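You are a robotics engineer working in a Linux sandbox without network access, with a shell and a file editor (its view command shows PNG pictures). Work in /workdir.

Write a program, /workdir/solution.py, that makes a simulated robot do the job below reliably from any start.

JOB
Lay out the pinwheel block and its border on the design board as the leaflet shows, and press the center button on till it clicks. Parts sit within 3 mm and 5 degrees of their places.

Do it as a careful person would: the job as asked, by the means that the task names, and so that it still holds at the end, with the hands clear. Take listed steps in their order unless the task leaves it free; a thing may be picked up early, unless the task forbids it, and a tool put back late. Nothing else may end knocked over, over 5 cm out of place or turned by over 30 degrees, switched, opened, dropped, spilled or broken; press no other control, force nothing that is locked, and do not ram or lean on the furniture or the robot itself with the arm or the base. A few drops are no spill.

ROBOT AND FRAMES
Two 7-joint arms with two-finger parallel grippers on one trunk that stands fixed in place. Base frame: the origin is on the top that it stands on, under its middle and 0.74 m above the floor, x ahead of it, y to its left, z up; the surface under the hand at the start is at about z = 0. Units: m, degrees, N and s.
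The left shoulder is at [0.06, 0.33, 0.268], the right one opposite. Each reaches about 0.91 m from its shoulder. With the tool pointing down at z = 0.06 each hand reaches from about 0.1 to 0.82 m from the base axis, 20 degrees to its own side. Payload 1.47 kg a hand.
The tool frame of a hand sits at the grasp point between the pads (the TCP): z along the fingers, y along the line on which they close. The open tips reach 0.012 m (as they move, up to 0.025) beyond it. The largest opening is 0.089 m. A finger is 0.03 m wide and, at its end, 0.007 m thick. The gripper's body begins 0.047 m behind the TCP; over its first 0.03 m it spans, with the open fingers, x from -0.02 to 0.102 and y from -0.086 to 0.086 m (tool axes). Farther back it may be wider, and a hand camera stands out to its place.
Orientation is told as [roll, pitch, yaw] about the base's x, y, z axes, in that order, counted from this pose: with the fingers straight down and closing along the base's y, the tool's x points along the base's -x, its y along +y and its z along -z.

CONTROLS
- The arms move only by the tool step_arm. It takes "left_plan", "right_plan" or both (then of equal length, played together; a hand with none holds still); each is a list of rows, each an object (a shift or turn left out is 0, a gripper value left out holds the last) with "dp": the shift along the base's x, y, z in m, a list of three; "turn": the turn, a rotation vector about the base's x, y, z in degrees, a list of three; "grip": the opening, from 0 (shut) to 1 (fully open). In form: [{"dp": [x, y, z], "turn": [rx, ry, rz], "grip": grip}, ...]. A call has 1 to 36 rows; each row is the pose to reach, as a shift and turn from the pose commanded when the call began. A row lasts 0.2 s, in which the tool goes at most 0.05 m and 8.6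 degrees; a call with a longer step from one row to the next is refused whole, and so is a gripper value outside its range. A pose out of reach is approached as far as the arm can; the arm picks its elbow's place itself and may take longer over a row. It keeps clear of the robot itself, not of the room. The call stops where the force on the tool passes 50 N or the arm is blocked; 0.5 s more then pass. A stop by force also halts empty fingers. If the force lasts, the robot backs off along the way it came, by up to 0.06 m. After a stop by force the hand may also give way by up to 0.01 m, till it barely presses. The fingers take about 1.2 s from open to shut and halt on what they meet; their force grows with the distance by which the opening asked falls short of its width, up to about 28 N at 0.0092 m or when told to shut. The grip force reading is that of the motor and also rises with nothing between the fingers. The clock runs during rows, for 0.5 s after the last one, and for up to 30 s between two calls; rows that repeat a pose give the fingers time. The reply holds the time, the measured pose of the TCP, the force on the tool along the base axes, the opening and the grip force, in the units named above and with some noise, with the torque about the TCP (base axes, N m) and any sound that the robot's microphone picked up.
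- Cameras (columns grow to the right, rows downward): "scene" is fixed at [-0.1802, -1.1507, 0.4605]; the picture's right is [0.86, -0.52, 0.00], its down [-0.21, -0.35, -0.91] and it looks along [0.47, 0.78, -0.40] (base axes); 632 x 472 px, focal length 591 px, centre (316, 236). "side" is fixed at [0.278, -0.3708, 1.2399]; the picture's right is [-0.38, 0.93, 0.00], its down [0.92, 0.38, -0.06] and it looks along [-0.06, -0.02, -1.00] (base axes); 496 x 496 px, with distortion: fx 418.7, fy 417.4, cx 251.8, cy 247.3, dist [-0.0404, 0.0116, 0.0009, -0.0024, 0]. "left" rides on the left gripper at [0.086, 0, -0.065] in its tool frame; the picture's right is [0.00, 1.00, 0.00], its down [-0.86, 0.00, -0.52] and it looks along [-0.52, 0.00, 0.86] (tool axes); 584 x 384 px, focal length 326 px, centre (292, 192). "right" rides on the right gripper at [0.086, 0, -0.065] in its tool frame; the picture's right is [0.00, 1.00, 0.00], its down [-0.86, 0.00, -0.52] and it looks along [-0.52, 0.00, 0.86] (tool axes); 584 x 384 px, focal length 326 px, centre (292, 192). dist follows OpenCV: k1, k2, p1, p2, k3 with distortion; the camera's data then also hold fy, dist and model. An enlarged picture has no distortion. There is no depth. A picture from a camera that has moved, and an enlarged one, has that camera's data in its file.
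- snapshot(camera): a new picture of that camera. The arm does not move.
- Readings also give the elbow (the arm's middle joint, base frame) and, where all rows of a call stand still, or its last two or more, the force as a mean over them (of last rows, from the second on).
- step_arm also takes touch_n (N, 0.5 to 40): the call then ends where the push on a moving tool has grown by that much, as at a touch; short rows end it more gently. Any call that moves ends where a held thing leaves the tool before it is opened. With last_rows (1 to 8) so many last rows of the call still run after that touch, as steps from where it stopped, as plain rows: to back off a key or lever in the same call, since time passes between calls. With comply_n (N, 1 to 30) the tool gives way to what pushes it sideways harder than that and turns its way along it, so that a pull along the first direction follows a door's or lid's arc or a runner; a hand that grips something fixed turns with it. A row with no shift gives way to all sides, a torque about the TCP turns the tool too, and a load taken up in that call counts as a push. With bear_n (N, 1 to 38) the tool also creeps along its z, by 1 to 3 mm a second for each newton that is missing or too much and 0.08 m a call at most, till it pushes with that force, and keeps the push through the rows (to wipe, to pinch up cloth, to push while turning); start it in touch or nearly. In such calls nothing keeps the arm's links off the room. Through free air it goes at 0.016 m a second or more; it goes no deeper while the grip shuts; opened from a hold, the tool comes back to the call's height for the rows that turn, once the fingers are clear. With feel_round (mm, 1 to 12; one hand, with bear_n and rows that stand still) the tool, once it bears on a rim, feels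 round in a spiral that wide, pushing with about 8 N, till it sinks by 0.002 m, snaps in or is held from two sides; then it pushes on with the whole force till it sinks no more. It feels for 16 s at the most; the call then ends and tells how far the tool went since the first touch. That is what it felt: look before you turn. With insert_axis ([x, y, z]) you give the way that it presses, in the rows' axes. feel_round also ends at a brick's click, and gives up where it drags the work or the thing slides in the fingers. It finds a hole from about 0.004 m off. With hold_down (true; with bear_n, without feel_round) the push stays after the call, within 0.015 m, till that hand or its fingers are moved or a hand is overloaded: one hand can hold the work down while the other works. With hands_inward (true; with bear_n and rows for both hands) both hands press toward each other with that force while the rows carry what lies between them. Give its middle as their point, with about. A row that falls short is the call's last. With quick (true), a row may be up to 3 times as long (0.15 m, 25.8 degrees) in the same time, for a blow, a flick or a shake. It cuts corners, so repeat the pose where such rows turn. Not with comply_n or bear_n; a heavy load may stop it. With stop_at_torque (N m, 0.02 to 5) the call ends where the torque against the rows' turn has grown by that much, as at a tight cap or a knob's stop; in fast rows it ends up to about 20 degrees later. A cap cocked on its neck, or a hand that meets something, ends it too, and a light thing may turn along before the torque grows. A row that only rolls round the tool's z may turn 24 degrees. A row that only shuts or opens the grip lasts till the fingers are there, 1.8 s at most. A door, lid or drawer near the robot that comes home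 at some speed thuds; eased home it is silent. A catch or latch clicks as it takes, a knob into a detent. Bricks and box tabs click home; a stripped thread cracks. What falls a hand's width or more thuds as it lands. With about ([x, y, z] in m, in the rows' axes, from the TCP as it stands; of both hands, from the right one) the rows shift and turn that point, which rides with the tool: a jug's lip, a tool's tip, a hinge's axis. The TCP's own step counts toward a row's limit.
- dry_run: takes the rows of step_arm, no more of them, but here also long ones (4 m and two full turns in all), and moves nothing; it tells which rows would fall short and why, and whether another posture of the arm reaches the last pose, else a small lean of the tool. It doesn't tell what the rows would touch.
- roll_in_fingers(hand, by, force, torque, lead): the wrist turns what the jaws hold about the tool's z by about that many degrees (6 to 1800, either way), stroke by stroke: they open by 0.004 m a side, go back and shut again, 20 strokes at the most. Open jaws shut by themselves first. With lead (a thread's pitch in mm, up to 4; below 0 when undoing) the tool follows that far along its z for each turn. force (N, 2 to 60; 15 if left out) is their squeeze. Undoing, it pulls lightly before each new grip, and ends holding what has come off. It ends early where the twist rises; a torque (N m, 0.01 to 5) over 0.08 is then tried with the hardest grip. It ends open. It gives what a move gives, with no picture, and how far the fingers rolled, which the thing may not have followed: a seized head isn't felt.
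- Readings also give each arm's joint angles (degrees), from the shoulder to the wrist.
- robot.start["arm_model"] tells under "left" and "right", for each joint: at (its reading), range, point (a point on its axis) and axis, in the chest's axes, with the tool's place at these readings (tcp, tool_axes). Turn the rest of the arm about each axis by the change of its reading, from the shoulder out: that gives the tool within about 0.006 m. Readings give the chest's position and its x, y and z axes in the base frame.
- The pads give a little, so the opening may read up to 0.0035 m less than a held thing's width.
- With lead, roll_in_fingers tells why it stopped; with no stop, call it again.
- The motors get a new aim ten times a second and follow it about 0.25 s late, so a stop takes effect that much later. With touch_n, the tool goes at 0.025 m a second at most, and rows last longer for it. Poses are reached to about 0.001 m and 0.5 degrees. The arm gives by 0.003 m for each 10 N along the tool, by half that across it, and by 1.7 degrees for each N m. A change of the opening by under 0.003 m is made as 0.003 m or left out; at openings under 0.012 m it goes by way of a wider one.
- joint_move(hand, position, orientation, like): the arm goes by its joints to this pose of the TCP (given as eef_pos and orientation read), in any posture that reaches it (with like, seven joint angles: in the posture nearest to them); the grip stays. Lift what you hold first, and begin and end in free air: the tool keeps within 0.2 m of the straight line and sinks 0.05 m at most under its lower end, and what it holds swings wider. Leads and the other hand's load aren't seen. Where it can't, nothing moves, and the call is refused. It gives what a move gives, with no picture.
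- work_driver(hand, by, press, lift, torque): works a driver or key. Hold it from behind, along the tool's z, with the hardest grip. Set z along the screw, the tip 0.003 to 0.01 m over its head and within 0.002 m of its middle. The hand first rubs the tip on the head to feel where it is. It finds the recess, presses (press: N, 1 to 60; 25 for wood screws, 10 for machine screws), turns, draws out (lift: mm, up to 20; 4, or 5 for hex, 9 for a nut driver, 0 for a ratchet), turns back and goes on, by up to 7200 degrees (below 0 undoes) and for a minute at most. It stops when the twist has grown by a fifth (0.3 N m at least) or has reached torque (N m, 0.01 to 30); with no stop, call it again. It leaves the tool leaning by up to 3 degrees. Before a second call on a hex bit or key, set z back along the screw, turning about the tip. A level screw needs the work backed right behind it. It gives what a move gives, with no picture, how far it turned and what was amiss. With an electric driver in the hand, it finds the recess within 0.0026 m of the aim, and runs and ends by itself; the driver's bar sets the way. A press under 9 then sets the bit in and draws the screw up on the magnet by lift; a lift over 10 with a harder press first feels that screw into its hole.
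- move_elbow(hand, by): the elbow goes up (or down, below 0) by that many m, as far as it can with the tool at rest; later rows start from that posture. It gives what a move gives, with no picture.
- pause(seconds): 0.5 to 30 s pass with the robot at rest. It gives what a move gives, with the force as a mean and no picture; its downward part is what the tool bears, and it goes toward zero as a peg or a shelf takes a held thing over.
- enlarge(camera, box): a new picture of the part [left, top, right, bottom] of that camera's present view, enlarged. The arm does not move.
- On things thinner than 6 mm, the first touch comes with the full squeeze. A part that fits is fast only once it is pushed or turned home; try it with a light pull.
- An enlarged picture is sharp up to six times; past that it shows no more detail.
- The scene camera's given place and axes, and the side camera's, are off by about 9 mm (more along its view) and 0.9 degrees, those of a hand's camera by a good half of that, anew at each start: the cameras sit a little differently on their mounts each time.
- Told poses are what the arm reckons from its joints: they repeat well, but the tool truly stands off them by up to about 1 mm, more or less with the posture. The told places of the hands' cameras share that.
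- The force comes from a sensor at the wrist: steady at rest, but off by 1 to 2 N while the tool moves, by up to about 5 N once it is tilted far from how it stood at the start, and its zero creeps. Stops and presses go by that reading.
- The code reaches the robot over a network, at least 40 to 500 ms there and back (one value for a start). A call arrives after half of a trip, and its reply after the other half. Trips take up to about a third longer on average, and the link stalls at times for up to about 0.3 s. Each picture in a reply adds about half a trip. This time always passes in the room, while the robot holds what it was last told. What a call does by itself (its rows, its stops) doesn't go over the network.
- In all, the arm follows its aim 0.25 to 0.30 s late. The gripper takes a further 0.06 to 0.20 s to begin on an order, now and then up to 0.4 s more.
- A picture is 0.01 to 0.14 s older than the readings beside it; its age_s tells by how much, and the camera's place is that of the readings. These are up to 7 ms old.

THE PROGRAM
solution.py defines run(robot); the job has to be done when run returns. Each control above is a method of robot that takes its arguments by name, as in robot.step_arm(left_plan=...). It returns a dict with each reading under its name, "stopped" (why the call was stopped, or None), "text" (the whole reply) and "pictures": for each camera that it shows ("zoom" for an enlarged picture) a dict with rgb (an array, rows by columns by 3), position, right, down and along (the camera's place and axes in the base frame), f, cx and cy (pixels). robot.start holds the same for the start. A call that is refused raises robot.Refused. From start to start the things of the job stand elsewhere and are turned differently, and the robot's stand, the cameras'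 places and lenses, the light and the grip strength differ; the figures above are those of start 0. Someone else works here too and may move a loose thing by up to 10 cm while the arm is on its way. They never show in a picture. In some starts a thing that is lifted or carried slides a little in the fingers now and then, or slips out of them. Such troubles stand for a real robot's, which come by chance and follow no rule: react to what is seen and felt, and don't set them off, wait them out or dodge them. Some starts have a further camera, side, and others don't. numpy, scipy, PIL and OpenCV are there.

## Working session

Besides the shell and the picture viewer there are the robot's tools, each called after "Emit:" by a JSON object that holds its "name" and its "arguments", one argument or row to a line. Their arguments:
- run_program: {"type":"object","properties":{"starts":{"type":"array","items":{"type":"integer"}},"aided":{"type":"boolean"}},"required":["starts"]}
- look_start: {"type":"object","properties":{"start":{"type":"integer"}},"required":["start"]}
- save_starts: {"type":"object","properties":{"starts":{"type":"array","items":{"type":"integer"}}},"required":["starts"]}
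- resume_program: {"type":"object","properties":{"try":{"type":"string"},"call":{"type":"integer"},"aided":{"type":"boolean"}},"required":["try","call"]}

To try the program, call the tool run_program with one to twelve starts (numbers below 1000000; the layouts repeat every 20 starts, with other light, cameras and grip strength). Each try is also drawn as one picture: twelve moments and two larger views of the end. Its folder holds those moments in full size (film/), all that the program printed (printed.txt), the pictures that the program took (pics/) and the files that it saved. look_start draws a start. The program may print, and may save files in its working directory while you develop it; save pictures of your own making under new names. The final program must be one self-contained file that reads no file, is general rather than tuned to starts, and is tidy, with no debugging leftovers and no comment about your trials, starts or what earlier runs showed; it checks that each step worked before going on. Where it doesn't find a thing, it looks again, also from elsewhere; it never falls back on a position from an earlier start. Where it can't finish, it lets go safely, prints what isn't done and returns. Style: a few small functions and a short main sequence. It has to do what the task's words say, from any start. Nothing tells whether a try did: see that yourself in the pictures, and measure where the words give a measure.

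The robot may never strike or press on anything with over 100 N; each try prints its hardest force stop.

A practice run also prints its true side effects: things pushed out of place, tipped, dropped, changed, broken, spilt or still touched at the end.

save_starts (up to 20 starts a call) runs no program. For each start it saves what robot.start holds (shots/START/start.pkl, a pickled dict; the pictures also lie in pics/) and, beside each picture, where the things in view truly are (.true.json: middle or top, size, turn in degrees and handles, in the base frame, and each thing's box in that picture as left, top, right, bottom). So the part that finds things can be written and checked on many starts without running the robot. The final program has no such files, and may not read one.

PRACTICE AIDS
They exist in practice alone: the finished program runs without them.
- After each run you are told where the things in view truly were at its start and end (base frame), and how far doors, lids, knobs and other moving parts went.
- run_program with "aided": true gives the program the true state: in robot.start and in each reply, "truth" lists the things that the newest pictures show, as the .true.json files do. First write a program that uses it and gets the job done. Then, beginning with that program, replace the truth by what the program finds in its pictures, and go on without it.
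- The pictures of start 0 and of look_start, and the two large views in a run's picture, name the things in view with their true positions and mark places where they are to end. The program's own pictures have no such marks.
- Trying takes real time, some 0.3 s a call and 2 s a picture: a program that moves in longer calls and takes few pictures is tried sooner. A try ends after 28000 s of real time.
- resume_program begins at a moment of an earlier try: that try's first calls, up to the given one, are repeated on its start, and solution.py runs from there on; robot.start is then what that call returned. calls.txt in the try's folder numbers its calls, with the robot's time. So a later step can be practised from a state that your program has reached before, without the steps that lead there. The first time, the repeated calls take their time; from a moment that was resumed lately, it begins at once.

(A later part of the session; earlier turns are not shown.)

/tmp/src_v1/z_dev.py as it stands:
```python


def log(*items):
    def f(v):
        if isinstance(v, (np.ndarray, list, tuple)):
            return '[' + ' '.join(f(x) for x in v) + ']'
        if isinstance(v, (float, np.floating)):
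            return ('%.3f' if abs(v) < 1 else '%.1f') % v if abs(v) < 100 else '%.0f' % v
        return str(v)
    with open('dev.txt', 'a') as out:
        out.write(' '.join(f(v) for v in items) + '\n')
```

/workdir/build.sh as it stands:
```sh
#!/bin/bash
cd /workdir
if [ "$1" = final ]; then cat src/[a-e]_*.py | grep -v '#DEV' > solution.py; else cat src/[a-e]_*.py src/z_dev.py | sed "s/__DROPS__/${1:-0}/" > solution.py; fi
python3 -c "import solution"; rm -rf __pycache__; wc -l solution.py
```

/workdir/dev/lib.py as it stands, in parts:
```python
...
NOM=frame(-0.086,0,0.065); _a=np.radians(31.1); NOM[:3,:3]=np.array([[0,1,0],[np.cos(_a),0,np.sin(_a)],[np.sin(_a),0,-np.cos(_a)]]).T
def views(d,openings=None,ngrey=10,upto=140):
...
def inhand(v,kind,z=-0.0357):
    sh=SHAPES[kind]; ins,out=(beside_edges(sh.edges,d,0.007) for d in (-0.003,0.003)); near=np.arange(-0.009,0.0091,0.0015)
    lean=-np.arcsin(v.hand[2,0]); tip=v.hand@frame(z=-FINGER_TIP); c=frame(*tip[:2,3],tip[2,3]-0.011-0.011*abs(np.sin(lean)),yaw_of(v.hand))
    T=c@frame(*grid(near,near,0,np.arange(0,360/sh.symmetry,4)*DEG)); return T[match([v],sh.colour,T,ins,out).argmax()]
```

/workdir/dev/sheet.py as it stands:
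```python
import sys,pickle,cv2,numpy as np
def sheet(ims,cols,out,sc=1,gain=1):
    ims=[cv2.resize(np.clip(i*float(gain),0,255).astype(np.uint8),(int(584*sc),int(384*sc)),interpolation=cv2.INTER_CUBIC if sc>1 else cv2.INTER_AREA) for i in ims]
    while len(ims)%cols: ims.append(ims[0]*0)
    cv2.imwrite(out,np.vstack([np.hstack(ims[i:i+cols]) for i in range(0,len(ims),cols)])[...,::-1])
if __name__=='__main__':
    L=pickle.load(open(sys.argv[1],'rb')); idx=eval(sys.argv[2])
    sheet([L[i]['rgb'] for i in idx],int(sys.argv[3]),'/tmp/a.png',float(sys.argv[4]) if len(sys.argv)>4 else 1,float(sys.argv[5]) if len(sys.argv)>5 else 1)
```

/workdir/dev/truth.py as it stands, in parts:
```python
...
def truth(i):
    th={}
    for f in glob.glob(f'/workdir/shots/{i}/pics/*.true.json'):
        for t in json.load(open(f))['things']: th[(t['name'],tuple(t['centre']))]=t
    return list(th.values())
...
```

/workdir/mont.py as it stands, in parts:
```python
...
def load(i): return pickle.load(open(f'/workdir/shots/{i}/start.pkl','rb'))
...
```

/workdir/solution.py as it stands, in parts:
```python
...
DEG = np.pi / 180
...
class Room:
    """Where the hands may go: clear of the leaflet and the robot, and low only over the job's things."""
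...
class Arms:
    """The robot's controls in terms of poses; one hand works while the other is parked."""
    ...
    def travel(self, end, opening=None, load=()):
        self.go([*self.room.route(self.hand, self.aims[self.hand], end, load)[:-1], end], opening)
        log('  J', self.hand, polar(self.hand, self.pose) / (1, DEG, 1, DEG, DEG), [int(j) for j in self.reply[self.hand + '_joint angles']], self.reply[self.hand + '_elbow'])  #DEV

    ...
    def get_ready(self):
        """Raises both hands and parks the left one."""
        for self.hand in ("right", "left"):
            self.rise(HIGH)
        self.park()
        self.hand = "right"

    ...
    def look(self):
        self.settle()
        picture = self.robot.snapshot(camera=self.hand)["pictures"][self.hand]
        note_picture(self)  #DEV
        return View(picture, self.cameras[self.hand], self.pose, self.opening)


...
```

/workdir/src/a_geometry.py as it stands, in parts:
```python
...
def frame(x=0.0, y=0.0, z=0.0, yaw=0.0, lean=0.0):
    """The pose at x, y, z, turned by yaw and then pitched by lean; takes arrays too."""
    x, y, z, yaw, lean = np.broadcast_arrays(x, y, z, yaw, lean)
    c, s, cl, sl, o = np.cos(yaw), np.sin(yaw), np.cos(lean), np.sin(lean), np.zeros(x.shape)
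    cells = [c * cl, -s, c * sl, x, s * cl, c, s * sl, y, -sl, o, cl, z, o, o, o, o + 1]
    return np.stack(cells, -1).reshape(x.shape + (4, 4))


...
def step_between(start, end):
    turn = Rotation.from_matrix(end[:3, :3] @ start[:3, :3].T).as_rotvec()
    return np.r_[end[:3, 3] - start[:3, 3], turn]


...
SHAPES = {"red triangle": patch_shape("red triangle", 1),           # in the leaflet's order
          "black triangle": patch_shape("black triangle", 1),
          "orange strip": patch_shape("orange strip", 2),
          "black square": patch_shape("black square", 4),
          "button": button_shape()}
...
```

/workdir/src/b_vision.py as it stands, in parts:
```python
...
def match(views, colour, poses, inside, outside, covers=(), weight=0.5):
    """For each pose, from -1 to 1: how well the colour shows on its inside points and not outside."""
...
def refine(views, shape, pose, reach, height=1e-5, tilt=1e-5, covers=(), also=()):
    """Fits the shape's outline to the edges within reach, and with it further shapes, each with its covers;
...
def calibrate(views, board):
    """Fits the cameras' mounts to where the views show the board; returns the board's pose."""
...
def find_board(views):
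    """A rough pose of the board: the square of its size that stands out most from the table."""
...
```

```bash
cd /workdir && python3 - <<'EOF'
import glob,re
for f in sorted(glob.glob('runs/02[0-2]*/dev.txt')):
    kind=None;hf=None;first=False
    L=open(f).read().split('\n')
    for i,l in enumerate(L):
        m=re.match(r' *(\d+) (red triangle|black triangle|orange strip|black square|button) (\d)',l)
        if m: kind=m[2]; lean=re.findall(r'(\S+)\]',l)[-1]
        m=re.match(r' *(\d+) +held \[.*?\] \S+ (\S+) \[(.*?)\] (\S+) (.*)',l)
        if m: hf=float(m[2]); first=True; th=m[5]
        m=re.match(r' *(\d+) +sight \[(\S+) (\S+)\] (\S+) (\S+) (.*)',l)
        if m and first:
            first=False
            dz=None
            if th!='None' and m[6]!='None': dz=round(float(m[6].strip('[').split()[2])-float(th.strip('[').split()[2]),1)
            x,y,yaw,fit=map(float,m.group(2,3,4,5))
            if abs(x)>1.0 or abs(y)>1.2 or hf-fit>0.12 or abs(yaw)>1.5 or (dz and abs(dz)>1): print(f[5:16],m[1],kind,'lean',lean,'x',x,'y',y,'yaw',yaw,'fit',hf,fit,'dz',dz,'|',L[i+1][4:24] if 'TROUBLE' in L[i+1] else '')
EOF
```

```text
020_start20 22 red triangle lean 0.00 x 1.6 y -0.23 yaw 0.07 fit 0.93 0.9 dz None | TROUBLE the red tria
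020_start20 25 red triangle lean -0.00 x 1.8 y 2.7 yaw 0.06 fit 1.0 1.0 dz None | TROUBLE the red tria
020_start20 45 black triangle lean -0.00 x -1.6 y 1.4 yaw -0.01 fit 1.0 1.0 dz None | TROUBLE the black tr
020_start20 52 black triangle lean 8.0 x -1.3 y -1.6 yaw 0.01 fit 1.0 0.99 dz None | 
020_start20 69 orange strip lean 0.00 x -1.3 y 2.0 yaw -0.06 fit 1.0 0.88 dz None | 
020_start20 73 orange strip lean 21.0 x -3.1 y 0.67 yaw 0.17 fit 1.0 0.92 dz None | TROUBLE the orange s
020_start20 88 black square lean 8.0 x -1.6 y -0.12 yaw -0.1 fit 1.0 1.0 dz None | TROUBLE the black sq
020_start20 95 black square lean -15.0 x -4.4 y 0.91 yaw 0.17 fit 0.87 0.82 dz None | TROUBLE the black sq
020_start20 105 button lean 0.00 x 1.1 y -0.13 yaw 0.28 fit 1.0 0.87 dz None | 
020_start25 31 red triangle lean 8.0 x 2.7 y 0.97 yaw 0.09 fit 1.0 0.91 dz None | TROUBLE the red tria
020_start25 34 red triangle lean 8.0 x 0.77 y 1.4 yaw 0.19 fit 1.0 0.83 dz None | 
020_start25 42 black triangle lean -0.00 x -1.5 y -0.72 yaw 0.03 fit 1.0 1.0 dz None | 
020_start25 46 black triangle lean -0.00 x 2.0 y -0.28 yaw 0.09 fit 0.97 0.91 dz None | TROUBLE the black tr
020_start25 53 black triangle lean -8.0 x -1.1 y -0.05 yaw 0.04 fit 1.0 0.84 dz None | 
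020_start25 62 orange strip lean 0.00 x 1.7 y 0.82 yaw -0.03 fit 1.0 0.94 dz None | TROUBLE the orange s
020_start25 91 orange strip lean 15.0 x 1.8 y 0.81 yaw 0.1 fit 1.0 0.87 dz None | TROUBLE the orange s
020_start25 121 black square lean -15.0 x -2.2 y -1.2 yaw -0.1 fit 0.85 0.86 dz None | TROUBLE the black sq
020_start25 131 button lean 15.0 x 1.1 y 0.42 yaw -0.04 fit 0.93 1.0 dz None | 
020_start27 30 red triangle lean 0.00 x -0.14 y -0.04 yaw 0.04 fit 1.0 0.86 dz None | 
020_start27 46 black triangle lean -0.00 x -1.5 y 1.2 yaw 0.01 fit 1.0 1.0 dz None | 
020_start27 50 black triangle lean 15.0 x -1.1 y 0.48 yaw 0.2 fit 1.0 0.91 dz None | 
020_start27 54 orange strip lean 0.00 x 1.8 y 1.3 yaw -0.02 fit 1.0 1.0 dz None | TROUBLE the orange s
020_start27 57 orange strip lean -0.00 x 0.42 y -1.1 yaw 0.11 fit 1.0 0.82 dz None | 
020_start27 100 black square lean -15.0 x 1.2 y 0.37 yaw -0.11 fit 0.93 0.93 dz None | 
021_start10 36 red triangle lean -0.00 x 0.04 y -0.12 yaw -0.04 fit 1.0 0.85 dz 0.2 | 
021_start10 70 black triangle lean 0.00 x 0.14 y 0.22 yaw -3.4 fit 1.0 0.98 dz 0.1 | 
021_start10 82 orange strip lean 0.00 x 0.77 y 0.03 yaw 0.05 fit 1.0 0.85 dz -0.5 | 
021_start10 96 orange strip lean 0.00 x -4.7 y 3.1 yaw -0.02 fit 1.0 0.62 dz -6.8 | TROUBLE the orange s
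021_start10 121 black square lean 0.00 x -0.0 y 0.02 yaw -0.02 fit 1.0 0.97 dz -45.1 | 
021_start15 59 black triangle lean -0.00 x -1.9 y 0.5 yaw 0.04 fit 0.93 0.82 dz 0.8 | TROUBLE the black tr
021_start15 67 black triangle lean 15.0 x -0.09 y 1.6 yaw -0.03 fit 1.0 0.97 dz -0.5 | 
021_start15 71 orange strip lean 0.00 x -0.12 y 0.43 yaw 0.02 fit 1.0 0.79 dz -0.1 | 
021_start15 75 orange strip lean 0.00 x -1.1 y -0.21 yaw 0.12 fit 1.0 0.62 dz -10.1 | 
021_start15 91 orange strip lean 8.0 x -1.2 y 1.1 yaw -0.01 fit 1.0 1.0 dz 0.1 | 
021_start15 95 orange strip lean -15.0 x -0.17 y -0.26 yaw -0.01 fit 1.0 0.86 dz 0.4 | 
022_start16 23 red triangle lean 0.00 x -2.0 y 0.38 yaw -0.18 fit 1.0 0.93 dz -0.7 | TROUBLE the red tria
022_start16 45 red triangle lean -0.00 x 1.2 y 0.68 yaw -0.02 fit 1.0 1.0 dz -0.7 | 
022_start16 71 black triangle lean 0.00 x -1.6 y -1.2 yaw 0.04 fit 1.0 0.95 dz -0.8 | TROUBLE the black tr
022_start16 74 black triangle lean 0.00 x 1.1 y -0.11 yaw -0.02 fit 1.0 0.95 dz 0.0 | 
022_start16 90 orange strip lean -15.0 x -1.2 y 0.08 yaw 0.23 fit 1.0 0.64 dz -3.5 | 
022_start16 131 orange strip lean 0.00 x -0.31 y -0.23 yaw 0.01 fit 1.0 0.87 dz -0.9 | 
022_start16 136 orange strip lean 21.0 x -1.2 y -1.9 yaw -0.04 fit 1.0 0.94 dz 0.3 | 
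022_start16 150 black square lean 0.00 x 0.23 y -0.2 yaw -0.0 fit 1.0 1.0 dz -1.1 | 
022_start16 162 black square lean -8.0 x -3.2 y -0.03 yaw 0.12 fit 1.0 1.0 dz -23.0 | TROUBLE the black sq
022_start16 165 black square lean 0.00 x -0.21 y 0.34 yaw -0.08 fit 1.0 1.0 dz -44.1 | 
022_start4/ 22 red triangle lean -0.00 x -1.6 y 1.9 yaw 0.55 fit 0.66 0.99 dz -0.8 | TROUBLE the red tria
022_start4/ 107 orange strip lean 0.00 x -0.76 y 0.04 yaw -0.14 fit 1.0 0.82 dz 0.0 | 
022_start4/ 121 orange strip lean 0.00 x -0.23 y 0.7 yaw -0.03 fit 1.0 1.0 dz -1.2 | 
022_start4/ 126 orange strip lean 8.0 x -0.91 y 2.3 yaw 0.29 fit 1.0 0.89 dz -0.4 | 
022_start4/ 130 black square lean 0.00 x -0.72 y -0.15 yaw -0.07 fit 1.0 0.89 dz -1.1 | 
022_start4/ 140 black square lean -0.00 x 0.06 y 0.33 yaw 0.1 fit 0.96 1.0 dz -44.5 | 
022_start4/ 159 button lean 0.00 x 1.2 y -0.04 yaw 0.52 fit 0.98 0.83 dz None | 
022_start8/ 55 black triangle lean 0.00 x -1.3 y -0.51 yaw -0.02 fit 1.0 0.93 dz -0.8 | 
022_start8/ 71 orange strip lean 0.00 x 0.92 y 0.01 yaw -0.03 fit 1.0 0.82 dz 0.2 | 
022_start8/ 75 orange strip lean 15.0 x 0.74 y -1.3 yaw -0.04 fit 1.0 0.83 dz -0.5 | 
022_start8/ 100 black square lean 0.00 x 0.29 y -0.18 yaw -0.06 fit 1.0 1.0 dz -35.8 | 
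022_start8/ 174 button lean -0.00 x 0.4 y -0.15 yaw -0.25 fit 1.0 0.76 dz None | 
```

```bash
cd /workdir && cat > dev/t_z.py <<'EOF'
__name__='x'
exec(open('/workdir/dev/t_board.py').read())
d=sys.argv[1]
cams,V=views(d,upto=200); b=calibrate(V[:10],find_board(V[:10])); b=calibrate(V[:16],b)
T=[json.loads(l) for l in open(d+'/truth.txt')]
kind=None; out={}
for l in open(d+'/dev.txt'):
    m=re.match(r' *(\d+) (red triangle|black triangle|orange strip|black square|button) (\d)',l)
    if m: kind=m[2]
    m=re.match(r' *(\d+) +(held|sight) ',l)
    if not m: continue
    i=int(m[1]); v=V[i]; sh=SHAPES[kind]
    if m[2]=='held':
        p=inhand(v,kind); p[2,3]=0; p=refine([v],sh,p,0.004)[0]; held=inv(v.hand)@p
        z0=refine([v],sh,p,0.003,0.005)[0][2,3]; first=True; continue
    if not first: continue
    first=False
    p,f=refine([v],sh,v.hand@held,0.003); q,g=refine([v],sh,v.hand@held,0.005,0.005)
    things=T[i] or []; things=things.get('things',[]) if isinstance(things,dict) else things
    things=[t for t in things if kind.split()[0] in t['name'] and kind.split()[-1] in t['name'] and t['centre'][2]>0.035]
    tz=(things[0]['centre'][2]-0.0115-p[2,3])*1e3 if things else np.nan
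    out.setdefault(kind,[]).append('%.1f/%.1f/%.1f'%(z0*1e3,(q[2,3]-p[2,3]-z0)*1e3,tz))
for k in out: print(k,' '.join(out[k]))
EOF
for d in runs/022_start16 runs/022_start4 runs/022_start8 runs/021_start15 runs/021_start10; do python3 dev/t_z.py $d > /tmp/z_$(basename $d).txt & done; wait; tail -n 9 /tmp/z_*.txt; nproc
```

```text
==> /tmp/z_021_start10.txt <==
red triangle -0.4/-0.2/0.2 -0.4/0.2/-0.2 -0.2/0.2/0.2 3.3/-5.7/0.4
black triangle -0.8/-0.1/0.4 0.4/6.6/1.0 0.1/-0.3/-0.2 -0.1/-0.1/-0.3
orange strip 0.3/-0.0/-0.4 0.2/0.1/0.2 0.2/-6.5/-6.8 0.4/0.1/-0.4 0.3/-0.6/0.4
black square -0.0/-0.0/0.3 0.3/-0.1/nan -0.5/1.4/-0.4

==> /tmp/z_021_start15.txt <==
red triangle -0.2/-0.2/-0.0 -0.5/0.4/-0.7 -0.1/-0.2/0.5 -0.7/-0.0/0.2
black triangle -1.2/0.2/-0.5 -0.2/0.1/0.1 -0.1/6.3/0.5 -0.2/0.0/0.5 -0.6/-0.1/-0.3
orange strip 0.3/0.1/0.1 0.3/-9.0/-9.4 0.4/-0.0/0.6 0.3/0.0/-0.8 0.4/0.2/-0.4
black square -1.1/0.2/-0.1 -0.4/-0.0/0.1 -0.7/-0.1/0.4

==> /tmp/z_022_start16.txt <==
red triangle -0.2/0.2/0.2 0.1/-0.2/-0.0 -0.3/-0.1/-0.6 -0.1/0.5/0.1 0.0/0.0/-0.2
black triangle -0.5/-0.0/0.2 -0.5/-0.1/-0.5 -0.4/-0.2/-0.2 -0.3/-0.1/0.3 -0.4/-0.2/-0.5
orange strip 0.3/0.9/-0.0 0.2/0.1/-0.5 0.0/-2.5/-3.1 0.3/0.3/-0.2 0.1/1.2/0.3
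black square -0.5/0.0/-0.3 -0.3/-0.0/-0.5 -0.1/-0.1/-0.1 -0.1/0.0/nan -0.5/-0.1/nan
button 0.6/0.7/nan

==> /tmp/z_022_start4.txt <==
red triangle 0.0/0.0/0.6 -3.5/2.7/-0.4 -0.5/-0.1/0.8 -0.1/-0.0/-0.1 1.8/0.6/0.1
black triangle -1.0/-0.0/-0.0 -0.6/-0.0/0.6 -1.4/2.7/-0.2 -1.4/0.4/0.5
orange strip 0.4/0.3/0.6 0.5/0.1/-0.1 0.3/-0.0/-0.4 0.1/0.3/0.2
black square -1.0/-0.1/-0.3 -1.1/-0.1/nan -0.6/-0.1/0.1 -1.0/0.0/0.6
button -0.7/1.4/nan

==> /tmp/z_022_start8.txt <==
red triangle 0.3/-0.1/0.5 0.2/-0.2/-0.0 -0.1/0.2/-0.1 -0.1/0.9/0.2
black triangle -0.5/-0.1/-0.3 -0.8/0.3/-0.1 0.9/-3.7/-0.6 -0.5/0.1/-0.3
orange strip 0.3/0.0/-0.2 0.4/0.5/0.4 0.1/-1.4/0.4 0.8/0.1/0.5
black square -0.7/-0.1/-0.6 -0.6/-0.1/nan -0.4/-0.0/0.1 -0.3/-0.2/0.2
button 0.3/1.3/nan
2
```

```bash
cd /workdir && python3 - <<'EOF'
import glob,re
for f in sorted(glob.glob('runs/02[1-2]*/dev.txt')):
    L=open(f).read().split('\n'); first=False
    for i,l in enumerate(L):
        m=re.match(r' *(\d+) (red triangle|black triangle|orange strip|black square|button) (\d)',l)
        if m: kind=m[2]
        m=re.match(r' *(\d+) +held \[(.*?)\] \S+ (\S+) \[(.*?)\] (\S+) (.*)',l)
        if m: hf=float(m[3]); first=True; th=m[6]; hs=m[2]
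        m=re.match(r' *(\d+) +sight \[(\S+) (\S+)\] (\S+) (\S+) (.*)',l)
        if m and first:
            first=False
            if th=='None' or m[6]=='None': continue
            d=[round(float(a)-float(b),1) for a,b in zip(m[6].strip('[').split()[:3],th.strip('[').split()[:3])]
            x,y,yaw,fit=map(float,m.group(2,3,4,5))
            if (abs(x)>1.0 or abs(y)>1.2) and abs(d[2])<12: print(f[5:16],m[1],kind,'seen',x,y,'true',d,'held shift',hs, 'next', [k.split('sink')[1][:22] for k in L[i+1:i+5] if 'sink' in k][:1])
EOF
```

```text
021_start10 96 orange strip seen -4.7 3.1 true [0.7, -0.4, -6.8] held shift -0.38 0.07 next []
021_start15 59 black triangle seen -1.9 0.5 true [0.5, -0.2, 0.8] held shift 0.17 -0.45 next []
021_start15 67 black triangle seen -0.09 1.6 true [0.0, 0.3, -0.5] held shift 0.05 -1.0 next [' [0.79 -0.18 -0.17] -1']
021_start15 75 orange strip seen -1.1 -0.21 true [0.0, 0.6, -10.1] held shift -0.44 0.41 next [' [0.02 0.02 11.0] 0.50']
021_start15 91 orange strip seen -1.2 1.1 true [0.8, 0.3, 0.1] held shift 0.35 -0.63 next [' [-0.08 -0.27 0.25] -0']
022_start16 23 red triangle seen -2.0 0.38 true [1.0, 0.5, -0.7] held shift 1.6 0.67 next []
022_start16 45 red triangle seen 1.2 0.68 true [0.3, -0.1, -0.7] held shift 0.95 1.5 next [' [-0.22 0.52 -0.19] 0.']
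022_start16 71 black triangle seen -1.6 -1.2 true [-0.2, 1.2, -0.8] held shift -0.01 -0.25 next []
022_start16 74 black triangle seen 1.1 -0.11 true [0.6, 0.4, 0.0] held shift 0.14 1.3 next [' [-0.24 0.08 -0.40] 0.']
022_start16 90 orange strip seen -1.2 0.08 true [-0.9, 0.0, -3.5] held shift -0.01 0.41 next [' [0.53 0.54 3.6] -0.50']
022_start16 136 orange strip seen -1.2 -1.9 true [-0.4, 0.1, 0.3] held shift -0.10 0.24 next [' [0.25 0.11 4.6] 0.20']
022_start4/ 22 red triangle seen -1.6 1.9 true [-0.3, -0.1, -0.8] held shift -2.1 0.09 next []
022_start4/ 126 orange strip seen -0.91 2.3 true [1.2, -0.2, -0.4] held shift -0.33 -0.40 next [' [0.19 0.26 0.17] 1.1']
022_start8/ 55 black triangle seen -1.3 -0.51 true [-0.4, -0.3, -0.8] held shift -0.37 0.49 next [' [0.07 -0.26 3.4] -0.6']
022_start8/ 75 orange strip seen 0.74 -1.3 true [0.0, -0.7, -0.5] held shift -0.59 0.44 next [' [-0.17 0.18 -0.03] 0.']
```

```bash
cd /workdir && cat > dev/t_cmp.py <<'EOF'
__name__='x'
exec(open('/workdir/dev/t_board.py').read())
ims=[]
for d,i in [('runs/022_start4',126),('runs/022_start16',136),('runs/022_start16',71),('runs/020_start20',25)]:
    F=sorted((f for f in glob.glob(d+'/pics/*.png') if not f.split('/')[-1].startswith('000')),key=lambda f:int(f.split('/')[-1].split('_')[0]))
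    a,b=[cv2.imread(F[k])[...,::-1].astype(float) for k in (i-1,i)]
    for k in (i-1,i):
        p=json.load(open(F[k][:-3]+'json')); print({q:p[q] for q in p if q in('position','right','down','along','age_s')})
    ims.append(np.clip(np.dstack([a[...,0],b[...,0],b[...,0]])*1.4,0,255).astype(np.uint8))
sheet(ims,2,'/tmp/a.png',1.2)
EOF
python3 dev/t_cmp.py
```

```text
{'position': [0.2194, -0.3292, 0.1136], 'right': [0.8665, 0.4991, 0.002], 'down': [0.4582, -0.797, 0.3936], 'along': [0.198, -0.3402, -0.9192], 'age_s': 0.043}
{'position': [0.5432, 0.0273, 0.1579], 'right': [0.4566, -0.8896, -0.001], 'down': [-0.8178, -0.4202, 0.3933], 'along': [-0.3504, -0.1788, -0.9194], 'age_s': 0.024}
{'position': [0.1287, -0.4317, 0.1299], 'right': [-0.1038, 0.9946, -0.0], 'down': [0.9781, 0.1022, 0.1812], 'along': [0.1803, 0.0188, -0.9834], 'age_s': 0.105}
{'position': [0.4595, -0.1289, 0.1742], 'right': [-0.9384, -0.3457, -0.0016], 'down': [-0.3403, 0.9229, 0.1801], 'along': [-0.0608, 0.1696, -0.9836], 'age_s': 0.086}
{'position': [0.4366, -0.3774, 0.0993], 'right': [-0.6722, 0.7404, -0.0006], 'down': [0.6338, 0.5758, 0.5166], 'along': [0.3828, 0.3468, -0.8562], 'age_s': 0.104}
{'position': [0.4132, -0.1081, 0.1443], 'right': [-0.8241, -0.5665, -0.001], 'down': [-0.4866, 0.707, 0.5133], 'along': [-0.29, 0.4235, -0.8582], 'age_s': 0.101}
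{'position': [0.3734, -0.0074, 0.1009], 'right': [0.1271, 0.9919, -0.0007], 'down': [0.8482, -0.1083, 0.5186], 'along': [0.5143, -0.0665, -0.855], 'age_s': 0.05}
{'position': [0.4174, -0.3456, 0.145], 'right': [-0.2124, -0.9772, -0.0014], 'down': [-0.8324, 0.1802, 0.524], 'along': [-0.5118, 0.1125, -0.8517], 'age_s': 0.029}
```

View /tmp/a.png

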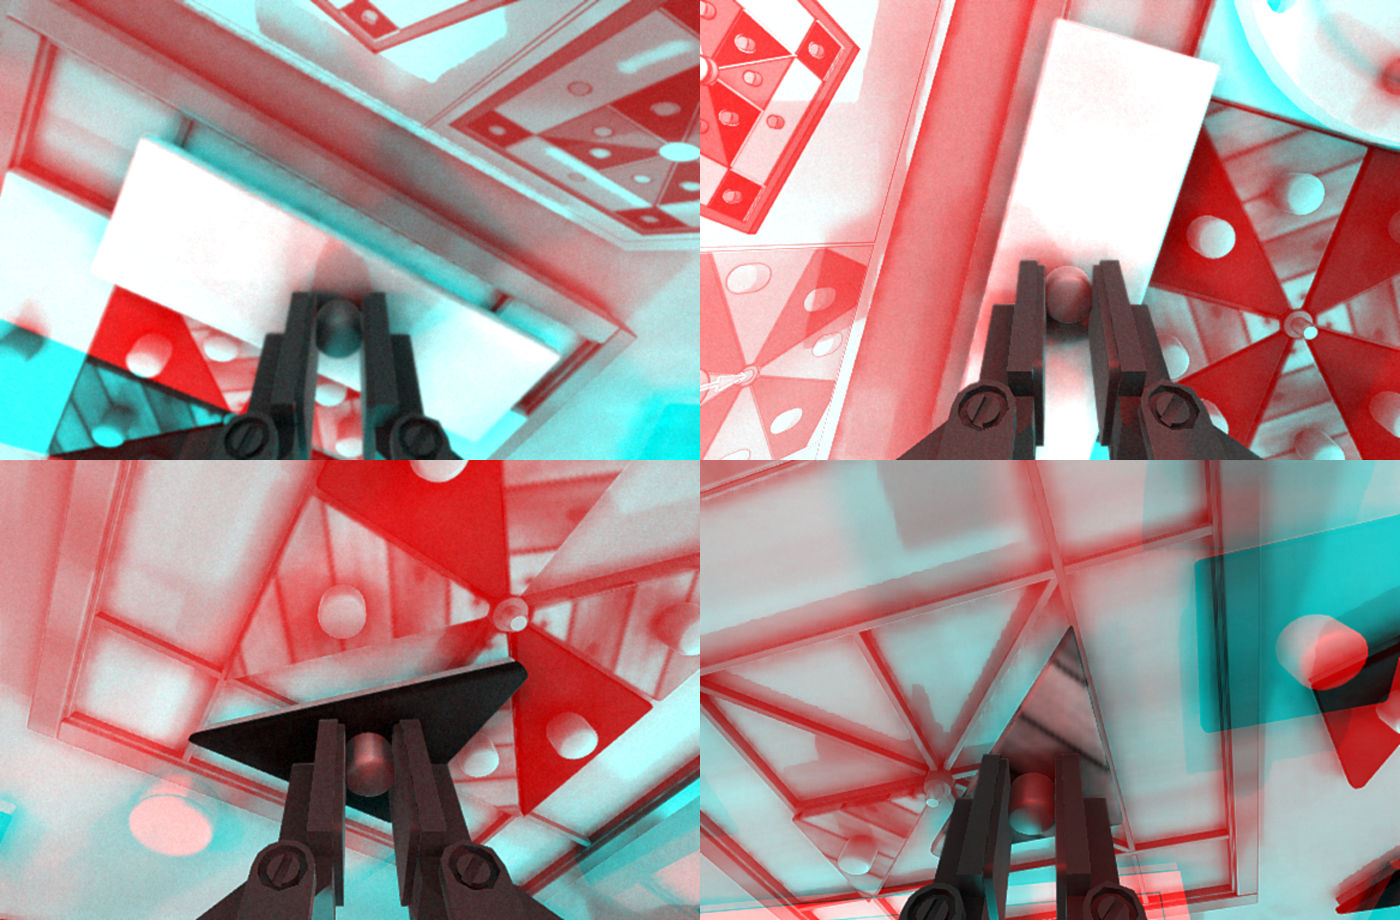

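```bash
cd /workdir && cat > dev/t_cam.py <<'EOF'
exec(open('/workdir/dev/lib.py').read())
for s in range(0,20,3):
    st=pickle.load(open('shots/%d/start.pkl'%s,'rb'))
    for h in('left','right'):
        p=st['pictures'][h]; T=frame(*p['position']); T[:3,:3]=np.array([p['right'],p['down'],p['along']]).T
        H=frame(*st[h+'_eef_pos']); H[:3,:3]=Rotation.from_euler('xyz',st[h+'_orientation'],degrees=True).as_matrix()
        print(s,h,step_between(NOM,inv(H)@T)*1e3)
EOF
python3 dev/t_cam.py; sed -n '1,12p' runs/022_start4/calls.txt | cut -c1-300; ls runs/022_start4
```

```text
0 left [ 0.1   0.    0.   -1.26 -1.26  0.68]
0 right [-1.1  -0.85 -0.2  -0.51 -0.09  0.85]
3 left [-0.19 -0.6   0.25 -1.55  1.29 -0.87]
3 right [-1.3   1.05  0.3  -1.2   0.05 -1.32]
6 left [ 0.5   0.6  -0.5   1.79 -2.15  0.12]
6 right [ 0.6  -1.15  0.    2.67 -2.51  0.91]
9 left [-0.5  -0.3  -0.1  -0.33  0.05 -1.12]
9 right [-2.1   0.8  -0.9  -0.12 -0.26 -0.57]
12 left [-0.2  -0.55  0.2  -0.58 -0.98 -1.63]
12 right [-0.9   0.69 -1.1   0.35 -1.26 -1.19]
15 left [ 0.09  0.3   0.15  0.09 -0.53 -0.9 ]
15 right [ 0.5  -0.9  -0.3  -0.83 -0.45 -0.56]
18 left [0.2  0.3  0.1  1.18 0.99 1.13]
18 right [-0.2  -1.29 -0.1   1.18  0.54  0.76]
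1 1.3 s step_arm
2 3.0 s step_arm
3 6.0 s joint_move
4 10.6 s joint_move
5 12.3 s step_arm
6 13.4 s pause
7 13.6 s snapshot
8 17.2 s step_arm
9 18.4 s pause
10 18.5 s snapshot
11 21.5 s step_arm
12 22.6 s pause
calls.txt
dev.txt
film
film.png
open.txt
pics
printed.txt
solution.py
truth.txt
```

```bash
cd /workdir && ./build.sh && cat >> solution.py <<'EOF'

def run(robot):
    arms = Arms(robot, Room())
    arms.get_ready()
    first = None
    for x, y, z, yaw, lean in [(0.4,-0.5,0.2,180,0),(0.4,-0.5,0.12,90,0),(0.4,-0.5,0.12,270,0),(0.3,-0.1,0.12,180,0),(0.3,-0.1,0.12,90,0),(0.3,-0.1,0.12,300,0),(0.3,-0.1,0.12,300,-15),(0.24,-0.33,0.12,180,-15),(0.55,-0.6,0.12,40,0)]:
        arms.travel(frame(x, y, z, yaw*DEG, lean*DEG), 0)
        for k in range(2):
            v = arms.look()
            r = inv(v.hand) @ v.told
            first = r if first is None else first
            print(x, y, yaw, lean, (step_between(first, r) * 1e3).round(1), (step_between(arms.aims[arms.hand], v.hand)[:3]*1e3).round(1))
EOF
```

```text
1262 solution.py
```

Emit:
{"name": "run_program", "arguments": {
  "starts": [0],
  "aided": true
}}

```text
start 0: the program ran to its end; ended at 81 s after 51 calls; force stops 0; side effects: none; picture: runs/023_start0/film.png
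truly, at the start (base frame, m): design board middle [0.306, -0.274, 0.014], turned -87.0 degrees; red triangle patch middle [0.131, -0.058, 0.012], turned -164.0 degrees; red triangle patch middle [0.274, -0.05, 0.012], turned 79.0 degrees; red triangle patch middle [0.383, -0.065, 0.012], turned -73.0 degrees; red triangle patch middle [0.451, -0.028, 0.012], turned 98.0 degrees; black triangle patch middle [0.297, -0.484, 0.012], turned -68.0 degrees; black triangle patch middle [0.175, -0.507, 0.012], turned 94.0 degrees; black triangle patch middle [0.477, -0.497, 0.012], turned -103.0 degrees; black triangle patch middle [0.397, -0.521, 0.012], turned 86.0 degrees; orange border strip middle [0.3, 0.054, 0.012], turned -97.0 degrees; orange border strip middle [0.352, 0.19, 0.012], turned 163.0 degrees; orange border strip middle [0.312, -0.627, 0.012], turned -91.0 degrees; orange border strip middle [0.123, -0.698, 0.012], turned -99.0 degrees; black corner square middle [0.421, 0.057, 0.012], turned -85.0 degrees; black corner square middle [0.553, 0.138, 0.012], turned 89.0 degrees; black corner square middle [0.485, -0.697, 0.012], turned -23.0 degrees
truly, at the end (base frame, m): design board middle [0.306, -0.274, 0.014], turned -87.0 degrees; red triangle patch middle [0.131, -0.058, 0.012], turned -164.0 degrees; red triangle patch middle [0.274, -0.05, 0.012], turned 79.0 degrees; red triangle patch middle [0.383, -0.065, 0.012], turned -73.0 degrees; red triangle patch middle [0.451, -0.028, 0.012], turned 98.0 degrees; black triangle patch middle [0.297, -0.484, 0.012], turned -68.0 degrees; black triangle patch middle [0.175, -0.507, 0.012], turned 94.0 degrees; black triangle patch middle [0.477, -0.497, 0.012], turned -103.0 degrees; black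 triangle patch middle [0.397, -0.521, 0.012], turned 86.0 degrees; orange border strip middle [0.3, 0.054, 0.012], turned -97.0 degrees; orange border strip middle [0.352, 0.19, 0.012], turned 163.0 degrees; orange border strip middle [0.312, -0.627, 0.012], turned -91.0 degrees; orange border strip middle [0.123, -0.698, 0.012], turned -99.0 degrees; black corner square middle [0.421, 0.057, 0.012], turned -85.0 degrees; black corner square middle [0.553, 0.138, 0.012], turned 89.0 degrees; black corner square middle [0.485, -0.697, 0.012], turned -23.0 degrees
0.4 -0.5 180 0 [0. 0. 0. 0. 0. 0.] [-0.1 -0.   0.1]
0.4 -0.5 180 0 [ 0.  -0.   0.1  0.  -0.  -0. ] [-0.1 -0.  -0. ]
0.4 -0.5 90 0 [-1.5  0.1  0.  -1.1  0.8 -0.3] [-0.2 -0.3  0.2]
0.4 -0.5 90 0 [-1.5  0.1  0.  -1.2  0.9 -0.3] [-0.2 -0.3  0.2]
0.4 -0.5 270 0 [-0.3 -1.3  0.  -1.1 -2.9 -1. ] [ 0.1  0.1 -0.1]
0.4 -0.5 270 0 [-0.3 -1.3  0.  -1.1 -2.9 -1. ] [ 0.1  0.1 -0.1]
0.3 -0.1 180 0 [ 0.1 -0.   0.1 -0.6  0.  -1. ] [-0.5  0.2 -0.3]
0.3 -0.1 180 0 [ 0.1 -0.   0.1 -0.6 -0.  -1. ] [-0.5  0.2 -0.3]
0.3 -0.1 90 0 [-1.9  0.3  0.4 -1.4  1.1  0.2] [-0.2  0.3  0.2]
0.3 -0.1 90 0 [-1.9  0.3  0.4 -1.4  1.1  0.2] [-0.2  0.3  0.2]
0.3 -0.1 300 0 [-0.6 -1.7  0.4 -0.7 -1.1 -0.5] [ 0.  -0.1 -0.2]
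0.3 -0.1 300 0 [-0.6 -1.7  0.4 -0.7 -1.  -0.5] [ 0.  -0.1 -0.2]
0.3 -0.1 300 -15 [-0.5 -1.8  0.2 -1.5 -2.  -0.9] [ 0.2 -0.3  0.1]
0.3 -0.1 300 -15 [-0.6 -1.8  0.1 -1.5 -2.  -0.8] [ 0.2 -0.3  0.1]
0.24 -0.33 180 -15 [-0.   0.1 -0.2 -0.2 -0.9 -1.5] [-0.3 -0.2 -0.1]
0.24 -0.33 180 -15 [-0.   0.1 -0.2 -0.2 -0.9 -1.5] [-0.3 -0.2 -0.1]
0.55 -0.6 40 0 [-2.  -0.7  0.3 -2.1 -0.4 -1.1] [-0.   0.4 -0.3]
0.55 -0.6 40 0 [-2.  -0.7  0.3 -2.1 -0.4 -1.1] [-0.   0.4 -0.3]
```

```bash
cd /workdir && python3 - <<'EOF'
s=open('dev/t_z.py').read()
s=s.replace("T=[json.loads(l) for l in open(d+'/truth.txt')]","T=[json.loads(l) for l in open(d+'/truth.txt')]")
s=s.replace("    out.setdefault(kind,[]).append('%.1f/%.1f/%.1f'%(z0*1e3,(q[2,3]-p[2,3]-z0)*1e3,tz))","""    sl=(inv(v.hand)@p-held)[:2,3]*1e3; n+=1
    if norm(sl)>0.7 or f<0.8 or abs(tz)>1.5: print(d[-11:],i,kind,sl,'fit %.2f %.2f zfree %.1f fit %.2f true %.1f'%(f0,f,(q[2,3]-p[2,3])*1e3,g,tz))""")
s=s.replace("p=refine([v],sh,p,0.004)[0]; held","p,f0=refine([v],sh,p,0.004); held").replace("out={}","out={}; n=0")+"\nprint(n)\n"
open('dev/t_z2.py','w').write(s)
EOF
ls -d runs/02[0-2]* | xargs -P2 -n1 python3 dev/t_z2.py
```

```text
020_start20 56 black triangle [-0.08  0.12] fit 0.80 0.77 zfree 6.0 fit 0.74 true nan
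020_start20 95 black square [-6.69 -1.05] fit 0.87 0.79 zfree -6.1 fit 0.88 true nan
23
020_start25 124 black square [-0.32 -0.62] fit 1.00 1.00 zfree -0.6 fit 0.93 true nan
020_start25 131 button [-4.54 -0.08] fit 0.42 1.00 zfree 0.6 fit 1.00 true nan
22
020_start27 61 orange strip [-0.13  0.32] fit 0.94 0.75 zfree 1.1 fit 0.98 true nan
020_start27 69 orange strip [-0.06 -0.11] fit 0.96 0.79 zfree 1.1 fit 1.00 true nan
19
021_start10 59 red triangle [ 1.79 -0.65] fit 0.86 0.53 zfree -2.4 fit 0.95 true 0.4
021_start10 96 orange strip [-2.73 -4.08] fit 1.00 0.63 zfree -6.3 fit 1.00 true -6.8
021_start10 125 black square [-0.18 -0.91] fit 1.00 0.88 zfree 0.9 fit 0.85 true -0.4
16
/021_start4 30 red triangle [0.04 0.16] fit 0.63 0.69 zfree 4.2 fit 0.71 true 0.8
/021_start4 74 black triangle [-0.06 -0.12] fit 1.00 0.89 zfree 8.7 fit 0.97 true -14.1
5
021_start15 75 orange strip [-0.16  0.27] fit 1.00 0.63 zfree -8.7 fit 1.00 true -9.4
021_start15 119 black square [1.04 1.26] fit 0.57 1.00 zfree -1.0 fit 1.00 true -0.1
17
/022_start4 22 red triangle [-1.45 -0.99] fit 0.69 0.99 zfree -0.8 fit 0.97 true -0.4
/022_start4 41 red triangle [0.06 0.16] fit 0.65 0.68 zfree 2.4 fit 0.66 true 0.1
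18
022_start16 90 orange strip [-1.3   0.04] fit 1.00 0.64 zfree -2.5 fit 0.95 true -3.1
022_start16 154 black square [ 6.12 -0.09] fit 0.90 1.00 zfree -0.3 fit 1.00 true -0.5
21
/022_start8 55 black triangle [ 0.14 -0.03] fit 0.76 0.76 zfree -2.8 fit 0.79 true -0.6
/022_start8 75 orange strip [0.09 0.11] fit 1.00 0.79 zfree -1.3 fit 0.94 true 0.4
/022_start8 79 orange strip [-0.27 -0.09] fit 0.85 0.70 zfree 0.8 fit 0.84 true 0.5
17
```

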